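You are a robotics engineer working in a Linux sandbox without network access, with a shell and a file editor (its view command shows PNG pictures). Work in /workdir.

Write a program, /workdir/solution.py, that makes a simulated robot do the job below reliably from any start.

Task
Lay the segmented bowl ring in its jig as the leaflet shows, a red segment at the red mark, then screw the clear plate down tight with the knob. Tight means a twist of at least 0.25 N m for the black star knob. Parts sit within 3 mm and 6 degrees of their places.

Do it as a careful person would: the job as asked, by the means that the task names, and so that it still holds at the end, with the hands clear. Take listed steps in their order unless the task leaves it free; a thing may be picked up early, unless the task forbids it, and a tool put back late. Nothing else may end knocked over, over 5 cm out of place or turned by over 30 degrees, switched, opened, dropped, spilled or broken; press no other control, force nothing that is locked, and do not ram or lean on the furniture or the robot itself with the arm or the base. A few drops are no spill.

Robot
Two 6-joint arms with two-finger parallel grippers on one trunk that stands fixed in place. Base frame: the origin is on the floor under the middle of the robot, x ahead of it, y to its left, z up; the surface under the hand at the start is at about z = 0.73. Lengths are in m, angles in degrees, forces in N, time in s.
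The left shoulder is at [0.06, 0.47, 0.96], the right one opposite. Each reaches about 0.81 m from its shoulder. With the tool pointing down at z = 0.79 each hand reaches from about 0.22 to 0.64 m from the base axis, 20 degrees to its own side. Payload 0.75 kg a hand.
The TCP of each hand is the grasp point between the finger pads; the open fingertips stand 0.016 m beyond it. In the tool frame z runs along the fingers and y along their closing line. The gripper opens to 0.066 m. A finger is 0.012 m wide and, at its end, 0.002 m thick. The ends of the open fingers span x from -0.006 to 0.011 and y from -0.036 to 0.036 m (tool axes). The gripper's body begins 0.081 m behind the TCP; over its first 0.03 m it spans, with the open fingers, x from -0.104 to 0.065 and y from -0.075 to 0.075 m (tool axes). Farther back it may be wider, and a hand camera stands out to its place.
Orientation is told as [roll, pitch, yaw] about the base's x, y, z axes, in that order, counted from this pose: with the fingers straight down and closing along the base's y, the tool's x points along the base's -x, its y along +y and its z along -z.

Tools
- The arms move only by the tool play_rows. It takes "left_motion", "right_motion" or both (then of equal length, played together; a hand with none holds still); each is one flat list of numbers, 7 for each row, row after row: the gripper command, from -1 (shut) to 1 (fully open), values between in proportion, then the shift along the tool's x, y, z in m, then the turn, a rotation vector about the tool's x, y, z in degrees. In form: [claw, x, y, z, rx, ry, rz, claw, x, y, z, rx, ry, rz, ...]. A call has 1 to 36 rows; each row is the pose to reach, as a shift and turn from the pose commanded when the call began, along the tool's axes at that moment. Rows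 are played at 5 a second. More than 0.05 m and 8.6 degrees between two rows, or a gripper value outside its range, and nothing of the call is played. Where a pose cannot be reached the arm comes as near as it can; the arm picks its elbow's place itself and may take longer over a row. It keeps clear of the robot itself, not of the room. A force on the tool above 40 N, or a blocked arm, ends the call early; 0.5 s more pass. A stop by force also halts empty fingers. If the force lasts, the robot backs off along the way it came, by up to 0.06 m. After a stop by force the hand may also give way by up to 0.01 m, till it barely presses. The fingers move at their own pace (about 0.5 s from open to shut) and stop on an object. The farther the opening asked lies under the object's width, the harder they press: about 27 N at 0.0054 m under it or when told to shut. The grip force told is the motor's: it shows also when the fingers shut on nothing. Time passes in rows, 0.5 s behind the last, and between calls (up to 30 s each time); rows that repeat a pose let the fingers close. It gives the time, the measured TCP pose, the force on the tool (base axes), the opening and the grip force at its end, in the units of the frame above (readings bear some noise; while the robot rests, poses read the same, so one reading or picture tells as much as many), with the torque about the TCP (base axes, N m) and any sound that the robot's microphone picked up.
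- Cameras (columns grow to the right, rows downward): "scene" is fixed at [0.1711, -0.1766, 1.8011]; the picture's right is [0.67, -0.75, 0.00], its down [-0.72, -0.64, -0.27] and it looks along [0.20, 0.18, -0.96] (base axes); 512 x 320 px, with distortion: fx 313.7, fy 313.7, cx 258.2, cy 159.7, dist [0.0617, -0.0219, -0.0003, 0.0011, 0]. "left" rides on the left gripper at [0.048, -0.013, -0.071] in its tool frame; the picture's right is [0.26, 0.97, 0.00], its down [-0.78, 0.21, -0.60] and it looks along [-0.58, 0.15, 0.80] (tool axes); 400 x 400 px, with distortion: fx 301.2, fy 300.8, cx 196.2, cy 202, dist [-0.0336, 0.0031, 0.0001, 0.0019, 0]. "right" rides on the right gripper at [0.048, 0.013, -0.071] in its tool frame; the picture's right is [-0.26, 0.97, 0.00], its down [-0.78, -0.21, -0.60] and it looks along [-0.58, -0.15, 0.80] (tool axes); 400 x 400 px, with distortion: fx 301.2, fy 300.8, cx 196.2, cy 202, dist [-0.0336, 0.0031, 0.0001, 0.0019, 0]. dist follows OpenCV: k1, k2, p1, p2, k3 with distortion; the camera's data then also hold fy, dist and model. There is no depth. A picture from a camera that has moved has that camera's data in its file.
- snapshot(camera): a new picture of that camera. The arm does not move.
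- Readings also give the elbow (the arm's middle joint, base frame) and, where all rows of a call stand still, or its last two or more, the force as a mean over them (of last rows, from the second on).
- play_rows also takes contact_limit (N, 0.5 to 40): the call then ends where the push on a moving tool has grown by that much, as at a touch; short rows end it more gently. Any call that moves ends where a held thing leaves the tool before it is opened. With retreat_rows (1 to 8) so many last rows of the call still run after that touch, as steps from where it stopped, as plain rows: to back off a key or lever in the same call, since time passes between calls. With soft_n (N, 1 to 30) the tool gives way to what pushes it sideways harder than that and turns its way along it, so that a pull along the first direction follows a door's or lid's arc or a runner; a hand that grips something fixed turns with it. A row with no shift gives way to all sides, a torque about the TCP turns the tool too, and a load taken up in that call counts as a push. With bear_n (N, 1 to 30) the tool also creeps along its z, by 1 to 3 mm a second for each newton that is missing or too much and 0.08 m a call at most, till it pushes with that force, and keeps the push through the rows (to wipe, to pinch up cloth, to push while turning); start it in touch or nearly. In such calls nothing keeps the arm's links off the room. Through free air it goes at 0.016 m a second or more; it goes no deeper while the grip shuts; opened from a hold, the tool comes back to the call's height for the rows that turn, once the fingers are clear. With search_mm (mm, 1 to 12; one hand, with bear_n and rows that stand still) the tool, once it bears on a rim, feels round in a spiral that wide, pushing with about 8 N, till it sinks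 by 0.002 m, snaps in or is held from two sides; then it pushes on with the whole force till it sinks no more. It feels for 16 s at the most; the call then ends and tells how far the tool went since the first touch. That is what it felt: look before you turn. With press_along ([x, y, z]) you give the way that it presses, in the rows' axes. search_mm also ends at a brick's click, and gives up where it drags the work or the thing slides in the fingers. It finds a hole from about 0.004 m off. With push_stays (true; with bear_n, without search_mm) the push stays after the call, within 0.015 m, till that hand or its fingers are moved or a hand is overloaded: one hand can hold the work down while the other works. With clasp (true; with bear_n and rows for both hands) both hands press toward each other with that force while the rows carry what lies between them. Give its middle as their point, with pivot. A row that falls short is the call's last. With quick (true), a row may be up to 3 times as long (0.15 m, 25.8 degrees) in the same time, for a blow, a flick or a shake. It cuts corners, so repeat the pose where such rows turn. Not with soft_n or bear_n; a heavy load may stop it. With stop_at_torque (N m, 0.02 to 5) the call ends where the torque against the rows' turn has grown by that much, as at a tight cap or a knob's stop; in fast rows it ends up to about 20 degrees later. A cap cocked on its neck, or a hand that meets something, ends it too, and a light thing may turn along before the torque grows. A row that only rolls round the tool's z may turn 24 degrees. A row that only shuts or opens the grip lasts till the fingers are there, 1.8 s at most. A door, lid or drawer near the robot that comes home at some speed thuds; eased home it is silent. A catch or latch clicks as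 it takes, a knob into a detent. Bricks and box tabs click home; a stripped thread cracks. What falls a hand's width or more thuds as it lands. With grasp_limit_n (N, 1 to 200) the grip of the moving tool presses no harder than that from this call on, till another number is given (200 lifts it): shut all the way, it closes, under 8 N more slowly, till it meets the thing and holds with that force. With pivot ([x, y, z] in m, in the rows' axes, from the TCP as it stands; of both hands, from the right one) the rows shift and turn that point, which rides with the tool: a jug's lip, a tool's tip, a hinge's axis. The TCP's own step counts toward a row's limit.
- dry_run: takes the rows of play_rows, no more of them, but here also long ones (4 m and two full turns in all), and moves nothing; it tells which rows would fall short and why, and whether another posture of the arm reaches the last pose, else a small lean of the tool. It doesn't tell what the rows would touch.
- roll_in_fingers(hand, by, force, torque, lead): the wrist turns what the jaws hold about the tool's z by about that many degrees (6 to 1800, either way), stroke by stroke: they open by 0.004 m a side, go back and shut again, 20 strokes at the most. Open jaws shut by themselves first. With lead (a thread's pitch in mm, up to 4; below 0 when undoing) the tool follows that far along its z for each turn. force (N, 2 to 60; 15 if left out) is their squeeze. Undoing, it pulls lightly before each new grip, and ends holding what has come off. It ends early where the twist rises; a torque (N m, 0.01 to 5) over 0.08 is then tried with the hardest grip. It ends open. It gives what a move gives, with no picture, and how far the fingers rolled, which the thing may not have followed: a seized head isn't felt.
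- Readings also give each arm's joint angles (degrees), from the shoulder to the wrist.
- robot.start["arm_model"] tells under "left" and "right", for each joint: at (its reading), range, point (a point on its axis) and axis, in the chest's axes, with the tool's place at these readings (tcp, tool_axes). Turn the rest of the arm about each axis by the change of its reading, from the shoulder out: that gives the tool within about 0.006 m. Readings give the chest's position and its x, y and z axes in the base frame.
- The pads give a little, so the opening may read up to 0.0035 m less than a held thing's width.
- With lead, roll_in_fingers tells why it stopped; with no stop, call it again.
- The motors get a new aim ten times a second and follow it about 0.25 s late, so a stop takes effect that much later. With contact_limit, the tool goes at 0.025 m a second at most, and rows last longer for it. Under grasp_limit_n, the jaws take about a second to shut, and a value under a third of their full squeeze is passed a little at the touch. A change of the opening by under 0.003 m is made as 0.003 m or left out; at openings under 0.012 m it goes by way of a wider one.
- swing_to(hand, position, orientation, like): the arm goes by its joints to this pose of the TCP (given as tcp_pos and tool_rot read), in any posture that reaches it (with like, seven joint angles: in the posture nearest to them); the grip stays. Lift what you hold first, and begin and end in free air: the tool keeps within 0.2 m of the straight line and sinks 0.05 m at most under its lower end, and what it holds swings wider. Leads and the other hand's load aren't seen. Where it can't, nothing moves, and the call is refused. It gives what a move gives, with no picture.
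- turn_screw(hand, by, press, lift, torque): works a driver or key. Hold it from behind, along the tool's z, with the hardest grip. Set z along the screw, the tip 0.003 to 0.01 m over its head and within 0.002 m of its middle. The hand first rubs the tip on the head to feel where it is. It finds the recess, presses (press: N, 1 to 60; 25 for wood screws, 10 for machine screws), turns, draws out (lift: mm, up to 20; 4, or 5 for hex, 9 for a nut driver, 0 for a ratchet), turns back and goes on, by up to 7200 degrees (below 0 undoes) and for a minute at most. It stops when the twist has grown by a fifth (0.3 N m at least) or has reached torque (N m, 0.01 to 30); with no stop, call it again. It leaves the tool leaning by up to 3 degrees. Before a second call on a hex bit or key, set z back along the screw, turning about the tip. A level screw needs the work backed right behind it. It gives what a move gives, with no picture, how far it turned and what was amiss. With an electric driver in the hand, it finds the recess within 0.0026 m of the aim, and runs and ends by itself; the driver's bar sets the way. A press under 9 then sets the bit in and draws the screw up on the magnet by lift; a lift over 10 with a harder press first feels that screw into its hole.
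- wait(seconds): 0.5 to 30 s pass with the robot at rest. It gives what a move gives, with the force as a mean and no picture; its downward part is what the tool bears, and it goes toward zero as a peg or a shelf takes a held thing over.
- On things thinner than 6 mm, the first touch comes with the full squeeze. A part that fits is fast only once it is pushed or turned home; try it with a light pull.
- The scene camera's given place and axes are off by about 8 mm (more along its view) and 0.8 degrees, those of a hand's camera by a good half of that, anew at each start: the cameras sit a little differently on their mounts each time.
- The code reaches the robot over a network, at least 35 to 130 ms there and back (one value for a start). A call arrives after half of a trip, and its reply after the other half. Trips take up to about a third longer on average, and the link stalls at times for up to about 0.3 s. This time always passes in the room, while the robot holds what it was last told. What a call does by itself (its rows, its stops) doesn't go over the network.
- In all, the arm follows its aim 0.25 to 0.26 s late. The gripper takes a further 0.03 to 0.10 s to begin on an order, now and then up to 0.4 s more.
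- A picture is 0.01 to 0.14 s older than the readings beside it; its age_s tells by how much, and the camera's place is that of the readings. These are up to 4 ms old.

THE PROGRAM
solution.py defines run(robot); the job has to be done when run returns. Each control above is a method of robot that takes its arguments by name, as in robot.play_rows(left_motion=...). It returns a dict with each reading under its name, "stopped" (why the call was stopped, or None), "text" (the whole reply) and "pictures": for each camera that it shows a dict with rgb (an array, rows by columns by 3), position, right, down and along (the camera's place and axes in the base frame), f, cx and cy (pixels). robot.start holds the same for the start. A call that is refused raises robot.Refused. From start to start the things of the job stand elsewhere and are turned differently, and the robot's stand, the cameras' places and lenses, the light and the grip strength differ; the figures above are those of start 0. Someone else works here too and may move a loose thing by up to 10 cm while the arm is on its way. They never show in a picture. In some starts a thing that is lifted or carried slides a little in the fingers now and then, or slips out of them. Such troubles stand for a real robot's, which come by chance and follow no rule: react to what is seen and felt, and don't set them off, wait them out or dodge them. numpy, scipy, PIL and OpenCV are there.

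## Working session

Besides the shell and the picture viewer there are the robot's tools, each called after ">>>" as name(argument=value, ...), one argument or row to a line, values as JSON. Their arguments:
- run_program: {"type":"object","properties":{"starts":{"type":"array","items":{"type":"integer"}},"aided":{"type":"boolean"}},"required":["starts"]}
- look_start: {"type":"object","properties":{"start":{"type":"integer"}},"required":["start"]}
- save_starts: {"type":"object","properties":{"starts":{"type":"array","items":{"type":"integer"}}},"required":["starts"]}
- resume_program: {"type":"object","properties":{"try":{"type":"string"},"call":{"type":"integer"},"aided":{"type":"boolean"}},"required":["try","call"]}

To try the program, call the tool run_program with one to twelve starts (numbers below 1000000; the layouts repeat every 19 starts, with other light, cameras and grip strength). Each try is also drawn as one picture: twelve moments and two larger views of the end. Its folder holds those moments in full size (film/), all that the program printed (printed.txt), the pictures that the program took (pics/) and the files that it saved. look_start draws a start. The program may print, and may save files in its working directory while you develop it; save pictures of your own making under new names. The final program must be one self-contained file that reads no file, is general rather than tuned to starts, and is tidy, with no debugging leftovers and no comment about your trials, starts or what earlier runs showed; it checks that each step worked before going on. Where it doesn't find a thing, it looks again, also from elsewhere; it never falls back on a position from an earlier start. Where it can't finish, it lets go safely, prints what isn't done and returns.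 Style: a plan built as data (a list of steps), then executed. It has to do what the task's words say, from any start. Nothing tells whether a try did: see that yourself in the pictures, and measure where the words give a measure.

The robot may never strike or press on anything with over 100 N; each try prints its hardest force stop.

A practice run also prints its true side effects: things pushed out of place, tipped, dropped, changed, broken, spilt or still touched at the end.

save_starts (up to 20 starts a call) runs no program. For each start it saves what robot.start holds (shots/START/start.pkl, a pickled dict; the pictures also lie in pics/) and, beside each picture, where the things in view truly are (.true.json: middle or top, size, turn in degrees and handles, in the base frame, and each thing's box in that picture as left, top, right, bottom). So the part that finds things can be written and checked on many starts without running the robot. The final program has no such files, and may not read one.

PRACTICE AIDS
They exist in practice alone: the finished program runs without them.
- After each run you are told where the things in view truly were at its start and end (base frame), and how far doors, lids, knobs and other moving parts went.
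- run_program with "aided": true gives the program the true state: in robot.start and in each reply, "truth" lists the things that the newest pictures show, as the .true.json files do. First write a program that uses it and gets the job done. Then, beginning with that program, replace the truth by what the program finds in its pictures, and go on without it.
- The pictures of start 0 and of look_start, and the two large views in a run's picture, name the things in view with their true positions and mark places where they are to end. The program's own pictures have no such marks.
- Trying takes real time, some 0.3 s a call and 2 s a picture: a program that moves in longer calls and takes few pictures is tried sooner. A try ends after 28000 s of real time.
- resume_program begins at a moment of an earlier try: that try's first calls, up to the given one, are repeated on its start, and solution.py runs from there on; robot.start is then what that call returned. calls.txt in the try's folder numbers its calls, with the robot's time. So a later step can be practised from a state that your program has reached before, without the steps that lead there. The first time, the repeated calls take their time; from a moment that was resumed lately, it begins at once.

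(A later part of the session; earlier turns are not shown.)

```bash
cd /workdir && cat src/3*.py src/4*.py src/5*.py
```

```text
# ---------------------------------------------------------------- kinematics

SHOULDERS = {"left": np.array([0.06, 0.47, 0.96]), "right": np.array([0.06, -0.47, 0.96])}
JOINT_SENSE = {"left": np.array([-1, 1, 1, -1, 1, -1]), "right": np.ones(6)}
UPPER_ARM, FOREARM, HAND = np.array([0.06, 0, 0.3]), 0.3, 0.2
JOINT_LOW = np.array([-170, -95, 24, -120, 14, -172]) * DEG
JOINT_HIGH = np.array([170, 68.5, 170, 120, 123, 172]) * DEG
SPARE = np.array([3, 1.2, 7, 20, 7, 2.5]) * DEG
DOWN = turn(1, np.pi)


def forward(side, q):
    """Tool pose in the base frame for six joint angles."""
    return (shift(*SHOULDERS[side]) @ turn(2, q[0]) @ turn(1, q[1]) @ shift(*UPPER_ARM) @ turn(1, q[2])
            @ shift(0, 0, FOREARM) @ turn(2, q[3]) @ turn(1, q[4]) @ turn(2, q[5]) @ shift(0, 0, HAND))


def backward(side, tool):
    """Joint angles, elbow up, for a tool pose in the base frame; stretched out where it is too far."""
    wrist = carry(tool, [0, 0, -HAND]) - SHOULDERS[side]
    upper, crank, span = np.linalg.norm(UPPER_ARM), np.arctan2(UPPER_ARM[0], UPPER_ARM[2]), np.linalg.norm(wrist)

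    def corner(a, b, opposite):
        return np.arccos(np.clip((a * a + b * b - opposite * opposite) / (2 * a * b), -1, 1))

    swing = np.arctan2(wrist[1], wrist[0])
    shoulder = np.arctan2(np.hypot(*wrist[:2]), wrist[2]) - corner(upper, span, FOREARM) - crank
    elbow = np.pi - corner(upper, FOREARM, span) + crank
    rest = (turn(2, swing) @ turn(1, shoulder + elbow)).T[:3, :3] @ tool[:3, :3]
    return np.array([swing, shoulder, elbow, np.arctan2(rest[1, 2], rest[0, 2]),
                     np.arccos(np.clip(rest[2, 2], -1, 1)), np.arctan2(rest[2, 1], -rest[2, 0])])


def within_limits(q, spare=0):
    return bool(((q >= JOINT_LOW - spare) & (q <= JOINT_HIGH + spare)).all())


def read_tool(side, reply):
    angles = Rotation.from_euler("xyz", reply[side + "_tool_rot"], degrees=True)
    return pose(angles.as_matrix(), reply[side + "_tcp_pos"]) @ DOWN


class Calibration:
    """Where an arm's tool and camera truly are in the jig's frame, given its joint readings.

    The unknowns are the jig's x, y, z and heading, the zero errors of joints 2 to 6 (that of
    joint 1 is part of the jig's pose) and the camera's error on its mount.
    """
    DOUBT = np.r_[0.05, 0.05, 5 * MM, 0.3, np.array([0.5, 0.5, 3.5, 2.5, 2.5]) * DEG, [0.5 * DEG] * 3, [5 * MM] * 3]
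    SCATTER = spread(0.12 * DEG, 0.5 * MM)

    def __init__(self, side, mount, jig):
        self.side, self.told_mount = side, mount
        self.guess = np.r_[jig[:3, 3], heading(jig), np.zeros(11)]
        self.sightings, self.fingers = [], []
        self.adopt(self.guess)

    def adopt(self, values):
        self.values = values
        self.jig = shift(*values[:3]) @ turn(2, values[3])
        self.zero = np.r_[0, values[4:9]]
        self.mount = nudged(self.told_mount, values[9:])

    def tool(self, q):
        return inverse(self.jig) @ forward(self.side, q + self.zero)

    def joints(self, tool):
        return backward(self.side, self.jig @ tool) - self.zero

    def add_sighting(self, q, fit, camera):
        """Take in a fit of the jig, made with the camera assumed at camera."""
        seen = inverse(fit.frame) @ camera
        lever = np.eye(6)
        lever[3:, :3] = np.cross(seen[:3, 3], np.eye(3))
        self.sightings.append((q, seen, self.whitener(lever @ fit.covariance @ lever.T + self.SCATTER)))

    def add_fingers(self, fit):
        """Take in a fit of the fingers, made in the tool's frame with the camera as told."""
        self.fingers.append((fit.frame, self.whitener(fit.covariance + spread(0.3 * DEG, 0.3 * MM))))

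    @staticmethod
    def whitener(covariance):
        return np.linalg.inv(np.linalg.cholesky(covariance))

    def solve(self):
        def misses(values):
            self.adopt(values)
            parts = [weight @ gap(seen, self.tool(q) @ self.mount) for q, seen, weight in self.sightings]
            parts += [weight @ gap(seen, self.told_mount @ inverse(self.mount)) for seen, weight in self.fingers]
            return np.concatenate(parts + [(values - self.guess) / self.DOUBT])

        result = least_squares(misses, self.values, loss="soft_l1", f_scale=2.0, x_scale=self.DOUBT, max_nfev=12)
        self.adopt(result.x)



# ---------------------------------------------------------------- the bench

@dataclass(eq=False)
class Thing:
    """A part of the kit. It is loose (upright on the bench), astray (lying anyhow), lost, held or fitted."""
    kind: str
    frame: np.ndarray
    state: str
    failures: list = field(default_factory=list)

    @property
    def model(self):
        return MODELS[self.kind]

    @property
    def solids(self):
        return [solid.at(self.frame) for solid in self.model.shape]

    @property
    def place(self):
        return self.frame[:3, 3]

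    def distance(self, other):
        return np.linalg.norm(self.place - other.place)


class Bench:
    """What is known of the bench: the parts on it, where it is bare, and how high things stand."""
    CELL, CORNER, SHAPE = 2 * MM, np.array([-0.7, -0.9]), (600, 900)
    LEAFLET_SLOPE, LEAFLET_HEIGHT = 1.45, 0.28

    def __init__(self):
        self.things = []
        self.grid = np.moveaxis(np.indices(self.SHAPE), 0, -1) * self.CELL + self.CORNER
        self.bare = np.zeros(self.SHAPE, bool)

    @classmethod
    def cells(cls, points):
        index = np.clip(np.round((points[..., :2] - cls.CORNER) / cls.CELL), 0, np.array(cls.SHAPE) - 1).astype(int)
        return index[..., 0], index[..., 1]

    def having(self, *states, kind=None):
        return [thing for thing in self.things if thing.state in states and kind in (None, thing.kind)]

    def standing(self, *left_out):
        return [thing for thing in self.having("loose", "astray", "fitted") if thing not in left_out]

    def blockers(self, *left_out):
        """What hides the view; the plate's sheet does not."""
        return [thing.solids[-1] for thing in self.standing(*left_out)]

    def mark_bare(self, view):
        points = np.dstack([self.grid, np.zeros(self.SHAPE)])
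        bare = like_bench(view, cv2.blur(view.sample(view.project(points)), (3, 3)))
        bare &= view.shows(points) & (np.linalg.norm(points - view.eye, axis=-1) < 1.6 * view.eye[2])
        self.bare |= cv2.morphologyEx(bare.astype(np.uint8), cv2.MORPH_OPEN, np.ones((7, 7))) > 0

    def upright_parts(self, view, centre, half, model):
        """(merit, thing) for what seems to stand upright on the bench."""
        known = [shift(*thing.place[:2], 0) @ turn(2, heading(thing.frame)) @ model.rest
                 for thing in self.having("loose") if thing.model is model]
        found = find_parts(view, model, known + likely_poses(view, centre, half, model, 0), LEVEL, [BOARD])
        return [(fit.share + 0.12, Thing(kind, fit.frame, "loose")) for fit, kind in found]

    def fallen_parts(self, view, centre, half, kind):
        """(merit, thing) for parts of a kind that show in full and lie anyhow on the bench or the jig."""
        model, found = MODELS[kind], []
        blockers = [BOARD, RIM, STUD, *(thing.solids[-1] for thing in self.having("fitted"))]
        for rest in [model, *TOPPLED.get(model, [])]:
            known = [thing.frame for thing in self.having("astray", kind=kind)]
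            guesses = [guess for floor in (0, RIM_TOP, RING_TOP) for guess in likely_poses(view, centre, half, rest, floor)]
            found += find_parts(view, rest, known + guesses, ASKEW, blockers)
        clearance, points = self.terrain(2 * MM, *self.having("loose", "astray")), cloud(model.shape[-1].corners, 8 * MM)
        return [(fit.share - 0.2 * (abs(fit.frame[2, 2]) > 0.94), Thing(kind, fit.frame, "astray")) for fit, told in found
                if told == kind and fit.share > 0.8 and view.shows(carry(fit.frame, points)).mean() > 0.93
                and clearance(carry(fit.frame, points)) < 6 * MM]

    def take_stock(self, view, centre, half, models, fallen=None):
        """Bring the parts up to date from a picture; those of the kind fallen may lie anyhow. Returns those shown."""
        found = [item for model in models for item in self.upright_parts(view, centre, half, model)]
        found += self.fallen_parts(view, centre, half, fallen) if fallen else []
        clearance, seen, shown = self.terrain(0, *self.having("loose", "astray")), [], []
        others = [thing for thing in self.having("astray") if thing.kind != fallen]
        fitted = self.having("fitted")
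        for _, new in sorted(found, key=lambda item: -item[0]):
            around = self.bare[self.cells(new.place + star(new.model.radius + 10 * MM, 0, 0, 24))]
            in_the_open = clearance(new.place[None] * [1, 1, new.state == "astray"]) > -8 * MM or around.mean() > 0.45
            beside = [np.linalg.norm(np.cross(other.place - new.place, unit(view.eye - new.place))) for other in seen + others]
            if in_the_open and min([1, *beside, *map(new.distance, fitted)]) > 15 * MM:
                seen.append(new)
        for thing in self.having("loose", "astray"):
            colour = view.colour(within(carry(thing.frame, thing.model.top), 0.3, 0.7))
            if any(thing.distance(new) < 20 * MM for new in seen) or colour is not None and like_bench(view, colour):
                thing.state = "lost"
        for new in sorted(seen, key=lambda new: min(map(new.distance, self.having("lost")), default=0)):
            thing = min(self.having("lost", kind=new.kind), key=new.distance, default=new)
            thing.frame, thing.state = new.frame, new.state
            self.things += [new] if thing is new else []
            self.bare |= np.linalg.norm(self.grid - new.place[:2], axis=-1) < (new.model.radius + 8 * MM) * (new.state == "loose")
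            shown.append(thing)
        return shown

    def free_spots(self, near, radius, *left_out):
        """Places on bare bench with room for a thing of that radius, the nearest first.

        A wide thing may overhang the bench's front edge as long as its middle is well borne.
        """
        in_front = (np.cumsum(self.bare, axis=0) == 0) & self.bare.any(axis=0)
        borne, room = (cv2.distanceTransform(mask.astype(np.uint8), cv2.DIST_L2, 5) * self.CELL
                       for mask in (self.bare, self.bare | in_front))
        spots = np.r_[[near[:2]], self.grid[::6, ::6].reshape(-1, 2)]
        spots = spots[((borne > 23 * MM) & (room > radius + 4 * MM))[self.cells(spots)]]
        clearance = self.terrain(max(radius + 10 * MM, 42 * MM), *left_out)
        spots = [spot for spot in spots if clearance(np.r_[spot, 0][None]) == 0]
        return sorted(spots, key=lambda spot: np.linalg.norm(spot - near[:2]))

    def leaflet(self):
        """Heights behind the last bare bench, where the leaflet leans back."""
        x, y = self.grid[:, 0, 0], self.grid[0, :, 1]
        foot = minimum_filter1d(np.where(self.bare, x[:, None], 0.07).max(axis=0), 31)
        foot = np.maximum(foot, np.where(abs(y) < BOARD_HALF + 0.04, BOARD_HALF, 0.07))
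        return np.clip((x[:, None] - foot) * self.LEAFLET_SLOPE, 0, self.LEAFLET_HEIGHT) * (abs(y) < 0.36)

    def terrain(self, margin, *left_out, floor=0.0):
        """A function that tells how far points stay above everything, all grown sideways by margin."""
        heights = np.zeros(self.SHAPE, np.float32)
        solids = [BOARD, RIM, STUD, *(solid for thing in self.standing(*left_out) for solid in thing.solids)]
        for solid in sorted(solids, key=lambda solid: solid.corners[:, 2].max()):
            corners = np.stack(self.cells(solid.corners)[::-1], -1).astype(np.int32)
            cv2.fillConvexPoly(heights, cv2.convexHull(corners), float(solid.corners[:, 2].max()))
        size = 2 * round(margin / self.CELL) + 1
        heights = cv2.dilate(np.maximum(heights, self.leaflet()).clip(floor), cv2.getStructuringElement(cv2.MORPH_ELLIPSE, (size, size)))
        return lambda points: (points[:, 2] - heights[self.cells(points)]).min()


# ---------------------------------------------------------------- the arms

FINGER_POINTS = np.r_[FINGER, cloud(FINGER, 5 * MM), KNUCKLE]
BODY_POINTS = np.concatenate([cloud(block(*spans).corners, 14 * MM) for spans in [
    ((-30, 30), (-78, 78), (-115, -78)), ((25, 72), (-35, 35), (-110, -60)),
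    ((-112, -30), (-30, 30), (-135, -93)), ((-45, 45), (-45, 45), (-240, -115))]])
WIDE_OPEN, SHUT = 66 * MM, 0.0
HEADROOM, TRUNK_FRONT, TRUNK_TOP = 0.46, 0.18, 0.849


@cache
def hand_points(opening):
    return np.concatenate([*both_fingers(FINGER_POINTS, opening), BODY_POINTS])


HAND_HULL = hand_points(WIDE_OPEN)[::3]


def rates(function, q):
    """How the pose that function gives changes with each joint."""
    here = function(q)
    return np.stack([gap(function(q + step), here) / 1e-5 for step in np.eye(6) * 1e-5], axis=1)


class Arm:
    """One arm with its gripper and camera.

    Friction leaves each joint short of its command, by an amount that depends on the way it last
    moved. The arm learns these lags as it goes and adds them to its commands.
    """
    ONSET = np.array([0.15, 0.05, 0.5, 1, 1, 1]) * DEG
    LEARNING = np.array([0.3, 0.6, 0.25, 0.15, 0.15, 0.15])
    ROLL_FRICTION = 0.07

    def __init__(self, robot, side, bench):
        self.robot, self.side, self.bench = robot, side, bench
        self.read(robot.start)
        self.command, self.in_step, self.jaws = self.q, False, WIDE_OPEN
        self.lag = np.array([[0.14, 3.0, 0.7, 0.3, 0.25, 0.3], [-0.17, 0.3, -0.05, -0.3, -0.3, -0.3]]) * DEG
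        self.thing, self.in_hand, self.bench_hue = None, None, None
        mount = inverse(read_tool(side, robot.start)) @ camera_pose(robot.start["pictures"][side])
        self.cal = Calibration(side, mount, shift(0.45, 0, BENCH_Z))

    @property
    def tool(self):
        return self.cal.tool(self.q)

    @property
    def twist(self):
        """The torque about the vertical that resists a clockwise turn of the hand."""
        return self.reply[self.side + "_wrist_torque"][2] - self.ROLL_FRICTION

    def read(self, reply):
        """Take in a reply. The joint angles are refined by the tool's pose, which is told with more digits."""
        q = np.delete(reply[self.side + "_joint angles"], 2) * DEG * JOINT_SENSE[self.side]
        weight = 1 / np.r_[[0.05 * DEG] * 3, [0.1 * MM] * 3]
        slopes = rates(lambda q: forward(self.side, q), q) * weight[:, None]
        pull = slopes.T @ (weight * gap(read_tool(self.side, reply), forward(self.side, q)))
        self.q = q + np.linalg.solve(slopes.T @ slopes + np.eye(6) / (0.1 * DEG) ** 2, pull)
        self.opening, self.reply = reply[self.side + "_grip_width"], reply

    def look(self):
        picture = self.robot.snapshot(camera=self.side)["pictures"][self.side]
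        view = View(picture, self.tool @ self.cal.mount, self.bench_hue)
        view.cover_fingers(self.tool, self.opening, 4 if self.cal.sightings else 20)
        return view

    def points(self):
        """Points on the hand and on what it holds, in the tool's frame."""
        load = [carry(self.in_hand, cloud(solid.corners, 10 * MM)) for solid in self.thing.model.shape] if self.thing else []
        return np.concatenate([hand_points(round(max(self.opening, self.jaws), 3)), *load])

    def reaches(self, tool, spare=0):
        """Whether the joints allow this pose, with the hand under the shelf and off the robot's body."""
        if not within_limits(self.cal.joints(tool), spare) or carry(tool, [0, 0, -HAND])[2] > HEADROOM:
            return False
        points = carry(self.cal.jig @ tool, HAND_HULL)
        on_trunk = (points[:, 0] < TRUNK_FRONT) & (points[:, 2] < TRUNK_TOP)
        return not (on_trunk | (np.linalg.norm((points - SHOULDERS[self.side])[:, :2], axis=1) < 0.11)).any()

    def wrist_reach(self, q):
        return np.linalg.norm((carry(forward(self.side, q), [0, 0, -HAND]) - SHOULDERS[self.side])[:2])

    def lag_scale(self, q):
        """The shoulder's lag grows with the load on it."""
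        return np.array([1, max(self.wrist_reach(q), 0.3) / 0.55, 1, 1, 1, 1])

    def order(self, command, action, **arguments):
        """Have the robot make a motion that ends at the joint command."""
        try:
            self.read(action(**arguments))
        except self.robot.Refused as refusal:
            raise Trouble(f"a motion of the {self.side} arm was refused: {refusal}") from refusal
        self.command = command
        stop = self.reply["stopped"] or next((key for key in self.reply if "out of reach" in key or "would meet" in key), None)
        if stop:
            self.command, self.in_step = self.q - self.lag.mean(axis=0) * self.lag_scale(self.q), False
            raise Stopped(f"the {self.side} arm stopped: {stop}")

    def swing(self, q):
        """Go to q by the joints; this also brings the robot's command in step with ours."""
        tool = forward(self.side, q)
        self.order(q, self.robot.swing_to, hand=self.side, position=tool[:3, 3].tolist(),
                   orientation=Rotation.from_matrix((tool @ DOWN)[:3, :3]).as_euler("xyz", degrees=True).tolist(),
                   like=np.insert(q * JOINT_SENSE[self.side] / DEG, 2, 0).tolist())
        self.in_step = True

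    def play(self, commands):
        """Play joint commands as rows."""
        if not self.in_step:
            with suppress(Trouble):
                self.swing(self.command)
        queue, last = [], self.command
        for command in commands:
            step = abs(gap(forward(self.side, command), forward(self.side, last)))
            count = int(max(np.linalg.norm(step[:3]) / (7.5 * DEG), np.linalg.norm(step[3:]) / 0.043)) + 1
            queue += list(np.linspace(last, command, count + 1)[1:])
            last = command
        while queue:
            batch, queue = queue[:36], queue[36:]
            origin = inverse(forward(self.side, self.command))
            steps = [gap(origin @ forward(self.side, command), np.eye(4)) for command in batch]
            rows = [[2 * self.jaws / WIDE_OPEN - 1, *step[3:], *step[:3] / DEG] for step in steps]
            self.order(batch[-1], self.robot.play_rows, **{self.side + "_motion": np.ravel(rows).tolist()})

    def follow(self, path, free=True):
        """Lead the joints along path. Unless the way is free, nothing is learnt from where they end."""
        commands, at, way = [], self.q, np.zeros(6)
        for q in path:
            way, at = np.clip(way + (q - at) / self.ONSET, -1, 1), q
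            shares = np.array([1 - way, 1 + way]) / 2
            commands.append(q - (shares * self.lag).sum(axis=0) * self.lag_scale(q))
        self.play(commands + commands[-1:])
        if free and self.in_step:
            surprise = np.clip((self.q - at) / self.lag_scale(at), -DEG, DEG)
            self.lag += self.LEARNING * surprise * shares / (shares ** 2).sum(axis=0)

    def move(self, target, free=True):
        """Go straight to target."""
        start = self.tool
        step = gap(target, start)
        count = int(max(np.linalg.norm(step[3:]) / (12 * MM), np.linalg.norm(step[:3]) / (4 * DEG))) + 1
        path = [self.cal.joints(nudged(start, step * share)) for share in np.linspace(0, 1, count + 1)[1:]]
        self.follow([np.clip(q, JOINT_LOW - SPARE, JOINT_HIGH + SPARE) for q in path], free)

    def offset_joints(self, q, offset):
        """Joint angles that shift the fingertips by offset from where q has them, with the wrist as in q."""
        def tip(q):
            return self.cal.tool(q) @ shift(*FINGERTIP)

        goal, q = tip(q)[:3, 3] + offset, q.copy()
        for _ in range(3):
            q[:3] += np.linalg.solve(rates(tip, q)[3:, :3], goal - tip(q)[:3, 3])
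        return np.clip(q, JOINT_LOW - SPARE, JOINT_HIGH + SPARE)

    def glide(self, target, *offsets, free=True):
        """Go through offsets from target. The wrist, whose play is the worst, keeps the angles it has at target."""
        final, path = self.cal.joints(target), [self.q]
        if not within_limits(final, SPARE):
            raise Trouble(f"the {self.side} arm does not reach its aim")
        for offset in offsets:
            q = self.offset_joints(final, offset)
            count = int(np.linalg.norm(gap(self.cal.tool(q), self.cal.tool(path[-1]))[3:]) / (6 * MM)) + 1
            path += list(np.linspace(path[-1], q, count + 1)[1:])
        self.follow(path[1:], free)

    def rise(self, height):
        """Go straight up, out of touch with things."""
        self.follow([self.offset_joints(self.q, UP * share * height) for share in (0.1, 0.25, 0.5, 0.75, 1)])

    def travel(self, goal):
        """Go to the joint angles goal, lifting the arm over whatever is in the way."""
        clearance, points = self.bench.terrain(14 * MM, floor=HUB_TOP), self.points()
        margin = 12 * MM if len(self.cal.sightings) > 3 else 60 * MM
        way = gap(self.cal.tool(goal), self.tool)
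        count = int(max(abs(goal - self.q).max() / (5.5 * DEG), np.linalg.norm(way[3:]) / 0.025)) + 2
        path = self.q + (goal - self.q) * (0.5 - 0.5 * np.cos(np.linspace(0, np.pi, count + 2)))[:, None]
        lifts = np.zeros(len(path))
        for k, q in enumerate(path):
            while lifts[k] < 40 * DEG and clearance(carry(self.cal.tool(q - [0, lifts[k], 0, 0, 0, 0]), points)) < margin:
                lifts[k] += 0.5 * DEG
        path[:, 1] -= maximum_filter1d(lifts, 3)
        self.follow([*path, goal])

    def grip(self, opening):
        """Open or shut the fingers. The arm may spring back as they let go, which stops the first order."""
        self.jaws = min(opening, WIDE_OPEN)
        try:
            self.play([self.command] * 3)
        except Stopped:
            self.play([self.command] * 3)

    def park(self):
        goal = backward(self.side, shift(0.28, SHOULDERS[self.side][1], 0.99) @ DOWN)
        if abs(goal - self.q).max() > 8 * DEG:
            self.travel(goal) if self.in_step or self.cal.sightings else self.swing(goal)

    def vantages(self, point, distance):
        """Joint angles from which the camera looks at point, each with how far it is from a close, steep view."""
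        sight = unit(self.cal.mount[:3, :3] @ [0, -0.1, 1])
        clearance, points = self.bench.terrain(14 * MM), self.points()
        for yaw, lean, farther in product(np.arange(0, 360, 12) * DEG, np.arange(-18, 43, 12) * DEG, (1, 1.35)):
            attitude = turn(2, yaw) @ turn(1, lean) @ DOWN
            tool = shift(*point) @ attitude @ shift(*(-distance * farther * sight - self.cal.mount[:3, 3]))
            if self.reaches(tool) and clearance(carry(tool, points)) > 25 * MM:
                yield self.cal.joints(tool), np.arccos(-carry(attitude, sight)[2]) + farther - 1
```

```bash
cd /workdir && cat src/6*.py
```

```text
# ---------------------------------------------------------------- choosing grasps

REGRASP_COST = 3.0
LEANS = (-25 * DEG, 40 * DEG)


@dataclass(eq=False)
class Grasp:
    """The tool's pose in a thing's frame, the thing's width there, and how wide the fingers come."""
    tool: np.ndarray
    width: float
    opening: float
    cost: float

    @property
    def stance(self):
        """What stays the same when the grasp is turned about the vertical."""
        return *self.tool[2].round(4), self.opening


def lean_cost(lean):
    """The tool leans toward the side away from its camera when lean is positive; that keeps the view."""
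    return (lean / (25 * DEG if lean > 0 else 15 * DEG)) ** 2


def leaning(lean, depth, ahead=0.0):
    """The tool's pose with its fingertips' lower corner at the height depth, closing along y."""
    return shift(-ahead, 0, depth + 5 * MM * abs(np.sin(lean))) @ turn(1, lean) @ DOWN @ shift(*-FINGERTIP)


def segment_grasps(depth, opening, cost):
    """Across the parallel faces, with the tool leaning along them."""
    return [Grasp(turn(2, yaw) @ leaning(lean, depth, 8 * MM * lean / (40 * DEG)), SEG_WIDTH - MM, opening, cost + lean_cost(lean))
            for yaw, lean in product((0, np.pi), np.linspace(*LEANS, 14))]


def end_grasps(depth, cost):
    """Across a segment's slanted ends; good enough to move it to a better place."""
    return [Grasp(turn(2, yaw) @ leaning(lean, depth), 34.5 * MM, 48 * MM, cost + lean_cost(lean))
            for yaw, lean in product((np.pi / 2, -np.pi / 2), np.arange(-25, 36, 5) * DEG)]


def round_grasps(depth, step, opening, cost):
    """Across the plate's hub or the knob's head."""
    return [Grasp(turn(2, np.pi / 2 + yaw) @ leaning(lean, depth), 37 * MM, opening, cost + 3 * lean_cost(lean))
            for yaw, lean in product(np.arange(0, 360, step) * DEG, np.arange(-20, 36, 5) * DEG)]


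LAYING_GRASPS = segment_grasps(-2 * MM, 40 * MM, 0) + segment_grasps(-2 * MM, 33 * MM, 0.8)
GRASPS = {UPRIGHT: LAYING_GRASPS + segment_grasps(5.6 * MM, 33 * MM, 3) + end_grasps(-3 * MM, 4) + end_grasps(5.6 * MM, 7),
          FLAT_PLATE: round_grasps(7.5 * MM, 20, 56 * MM, 0),
          STANDING_KNOB: round_grasps(11 * MM, 36, 56 * MM, 0) + round_grasps(16.6 * MM, 36, 48 * MM, 3)}


def rescue_grasps():
    """For a segment that lies anyhow. One that has toppled is best taken aslant, so that it can be stood up again."""
    grasps = []
    for flip, (depth, cost) in product((turn(1, 0), turn(1, np.pi)), ((3 * MM, 0), (-3 * MM, 3))):
        tip = DOWN @ shift(*-FINGERTIP) @ shift(0, 0, depth)
        for yaw, lean in product((0, np.pi), np.arange(-60, 81, 10) * DEG):
            aslant = ((lean - np.clip(lean, *LEANS)) / (20 * DEG)) ** 2
            grasps += [Grasp(flip @ turn(2, yaw) @ turn(1, lean) @ tip, SEG_WIDTH - MM, 42 * MM, cost + aslant),
                       Grasp(flip @ turn(2, yaw + np.pi / 2) @ turn(1, lean) @ tip, 36.5 * MM, 54 * MM, cost + aslant + 2)]
        grasps += [Grasp(flip @ turn(0, np.pi / 2) @ turn(1, lean) @ tip, SEG_HEIGHT - MM, 38 * MM, cost + 14)
                   for lean in np.arange(0, 360, 15) * DEG]
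    return grasps


RESCUE_GRASPS = {UPRIGHT: rescue_grasps(), FLAT_PLATE: round_grasps(12 * MM, 20, 62 * MM, 0),
                 STANDING_KNOB: GRASPS[STANDING_KNOB]}


def aligned(frame, like, model):
    """Of the frames that tell the same pose of a symmetric thing, the one nearest to like."""
    twins = [turn(2, angle) for angle in np.arange(0, 2 * np.pi, model.period)] + [turn(1, np.pi)] * (model is UPRIGHT)
    return max((frame @ twin for twin in twins), key=lambda twin: (twin[:3, :3] * like[:3, :3]).sum())


def can_grasp(arm, frame, grasp, clearance):
    tool = frame @ grasp.tool
    return arm.reaches(tool) and clearance(carry(tool, hand_points(grasp.opening))) > 1.2 * MM


def can_take(arm, thing, grasp, clearance):
    """As can_grasp, but not in a way that has failed twice on this thing."""
    alike = [arm is other and np.linalg.norm(gap(grasp.tool, tried.tool)[:3]) < 12 * DEG for other, tried in thing.failures]
    return sum(alike) < 2 and can_grasp(arm, thing.frame, grasp, clearance)


def direct_pick(bench, things, wanted, dearest):
    """The cheapest (arm, thing, grasp) that takes one of things in one of the wanted ways, or None."""
    clearances = {thing: bench.terrain(2 * MM, thing) for thing in things}
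    return next(((arm, thing, grasp) for (cost, arm, grasp), thing in product(wanted, things)
                 if cost <= dearest and can_take(arm, thing, grasp, clearances[thing])), None)


def staging(bench, things, arms, wanted, dearest):
    """(arm, thing, grasp, frame) that sets one of things down where it can be taken in a wanted way, or None."""
    ways = list({(arm, grasp.stance): (arm, grasp) for cost, arm, grasp in wanted if cost <= dearest}.values())
    yaws, plans = np.arange(0, 360, 18) * DEG, []
    for thing in things:
        near, wide = bench.terrain(2 * MM, thing), bench.terrain(10 * MM, thing)
        takes = sorted(((arm, grasp) for arm, grasp in product(arms, GRASPS[thing.model])
                        if can_take(arm, thing, grasp, near)), key=lambda take: take[1].cost)
        for spot in bench.free_spots(thing.place, thing.model.radius, thing) if takes else []:
            frames = {yaw: shift(*spot, 0) @ turn(2, yaw) @ thing.model.rest for yaw in yaws}
            good = [yaw for yaw in yaws if any(
                all(can_grasp(arm, frames[yaw] @ slack, grasp, wide) for slack in SLACK) for arm, grasp in ways)]
            good = [yaw for yaw in yaws if any(abs(wrap(yaw - other, thing.model.period)) < DEG for other in good)]
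            plan = next(((arm, thing, grasp, frames[yaw]) for (arm, grasp), yaw in product(takes, good)
                         if can_grasp(arm, frames[yaw], grasp, wide)), None)
            if plan:
                plans.append((plan[2].cost + 3 * np.linalg.norm(spot - thing.place[:2]), plan))
                break
    return min(plans, key=lambda plan: plan[0])[1] if plans else None


def rescue(bench, thing, arms):
    """The best (arm, thing, grasp) to lift a thing that lies anyhow, or None."""
    def cost(grasp):
        across, closing, pointing = (thing.frame @ grasp.tool)[2, :3]
        return grasp.cost + lean_cost(np.arctan2(across, -pointing)) + (closing / 0.2) ** 2

    clearance = bench.terrain(2 * MM, thing)
    return next(((arm, thing, grasp) for grasp, arm in product(sorted(RESCUE_GRASPS[thing.model], key=cost), arms)
                 if cost(grasp) < 22 and can_take(arm, thing, grasp, clearance)), None)


def landing(model, in_hand):
    """The pose over the origin in which a held thing is set down: as level as the tool's lean allows."""
    frames = {lean: leaning(lean, 0) @ in_hand for lean in np.linspace(*LEANS, 66)}
    frame = frames[min(frames, key=lambda lean: np.arccos(min(abs(frames[lean][2, 2]), 1)) + 0.2 * abs(lean))]
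    lowest = min(carry(frame, solid.corners)[:, 2].min() for solid in model.shape)
    return shift(*-frame[:2, 3], -lowest) @ frame


def set_aside(bench, arm):
    """A free place near the hand where it can stand the thing that it holds."""
    rest, clearance = landing(arm.thing.model, arm.in_hand), bench.terrain(10 * MM)
    grasp = Grasp(inverse(arm.in_hand), arm.opening, round(arm.opening + 14 * MM, 3), 0)
    yaws = sorted(np.arange(-180, 180, 20) * DEG, key=abs) + heading(arm.tool @ arm.in_hand @ inverse(rest))
    for spot, yaw in product(bench.free_spots(arm.tool[:3, 3], arm.thing.model.radius + 8 * MM), yaws):
        frame = shift(*spot, 0) @ turn(2, yaw) @ rest
        if can_grasp(arm, frame, grasp, clearance):
            return frame
    raise Trouble(f"there is no place to put the {arm.thing.kind} part down")


SLACK = [np.eye(4), shift(5 * MM, 5 * MM, 0) @ turn(2, 5 * DEG), shift(-5 * MM, -5 * MM, 0) @ turn(2, -5 * DEG),
         shift(5 * MM, -5 * MM, 0), shift(-5 * MM, 5 * MM, 0)]


def seat(slot, tilt, skew):
    """Pose of a segment in its slot, tilted toward the stud about its inner bottom edge and skewed along the ring."""
    edge = shift(0, SEG_WIDTH / 2, -SEG_HEIGHT / 2)
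    return (slot_pose(slot) @ edge @ shift(0, -4 * MM * np.tan(tilt), 0) @ turn(0, -tilt) @ inverse(edge)
            @ turn(1, skew))


def entry_offset(slot, tilt):
    """How far outward a segment comes down; one that goes between two others is then wedged inward."""
    return -slot_pose(slot)[:3, 1] * (6 * MM + 13 * MM * np.tan(tilt)) * (slot % 2)


def seating(arm, tool, slot, clearance, skews=(0,), spare=0):
    """(tilt, tool pose) that comes nearest to laying a segment flat with the tool so placed on it, or None."""
    points = hand_points(SEG_WIDTH + 11 * MM)
    points = points[points[:, 2] < -8 * MM]
    for tilt, skew in sorted(product(np.arange(0, 23, 2) * DEG, skews), key=lambda way: way[0] + 3 * abs(way[1])):
        target = seat(slot, tilt, skew) @ tool
        if (arm.reaches(target, spare) and arm.reaches(shift(*entry_offset(slot, tilt) / 2) @ target, spare)
                and clearance(carry(target, points)) > 1.5 * MM):
            return tilt, target
    return None


def ways_to_lay(bench, arms, slot):
    """(cost, arm, grasp) for each way to bring a segment into a slot, the cheapest first."""
    ways, clearance = [], bench.terrain(4 * MM)
    for arm, grasp in product(arms, LAYING_GRASPS):
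        found = seating(arm, grasp.tool, slot, clearance)
        if found:
            tilt, target = found
            stretch = max(arm.cal.joints(target)[1] - 62 * DEG, 0) / (8 * DEG)
            ways.append((grasp.cost * (1.5 if slot % 2 else 1) + tilt / (2.5 * DEG) + stretch, arm, grasp))
    return sorted(ways, key=lambda way: way[0])


def on_stud(height, yaw):
    return shift(0, 0, height) @ turn(2, yaw)


def sweep(arm, tool, height, spare):
    """The longest clockwise run of headings through which an arm can turn a thing on the stud."""
    yaws = np.arange(0, -720, -4) * DEG
    reached = np.tile([arm.reaches(on_stud(height, yaw) @ tool, spare) for yaw in yaws[:90]], 2)
    run = max((list(run) for fine, run in groupby(range(180), reached.__getitem__) if fine), key=len, default=[])
    surplus = max(len(run) - 55, 0) // 2
    return yaws[run[surplus:len(run) - surplus]]


def ways_to_centre(arms, model, height):
    """(cost, arm, grasp) for each way to bring the plate or the knob onto the stud, the cheapest first."""
    stances = {grasp.stance: grasp.tool for grasp in GRASPS[model]}
    fine = {(arm, stance) for arm, stance in product(arms, stances) if len(sweep(arm, stances[stance], height, -SPARE)) > 8}
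    ways = [(grasp.cost, arm, grasp) for arm, grasp in product(arms, GRASPS[model]) if (arm, grasp.stance) in fine]
    return sorted(ways, key=lambda way: way[0])


def way_to_screw(arms):
    """(arm, tool's pose on the knob, headings of a stroke): long strokes with little lean."""
    ways = []
    for arm, lean in product(arms, np.arange(-35, 36, 5) * DEG):
        tool = leaning(lean, 11 * MM, FINGERTIP[0])
        yaws = sweep(arm, tool, KNOB_END, -SPARE)
        if len(yaws) > 8:
            ways.append((np.ptp(yaws) - 5 * abs(lean), arm, tool, yaws))
    if not ways:
        raise Trouble("no arm can turn the knob")
    return max(ways, key=lambda way: way[0])[1:]
```

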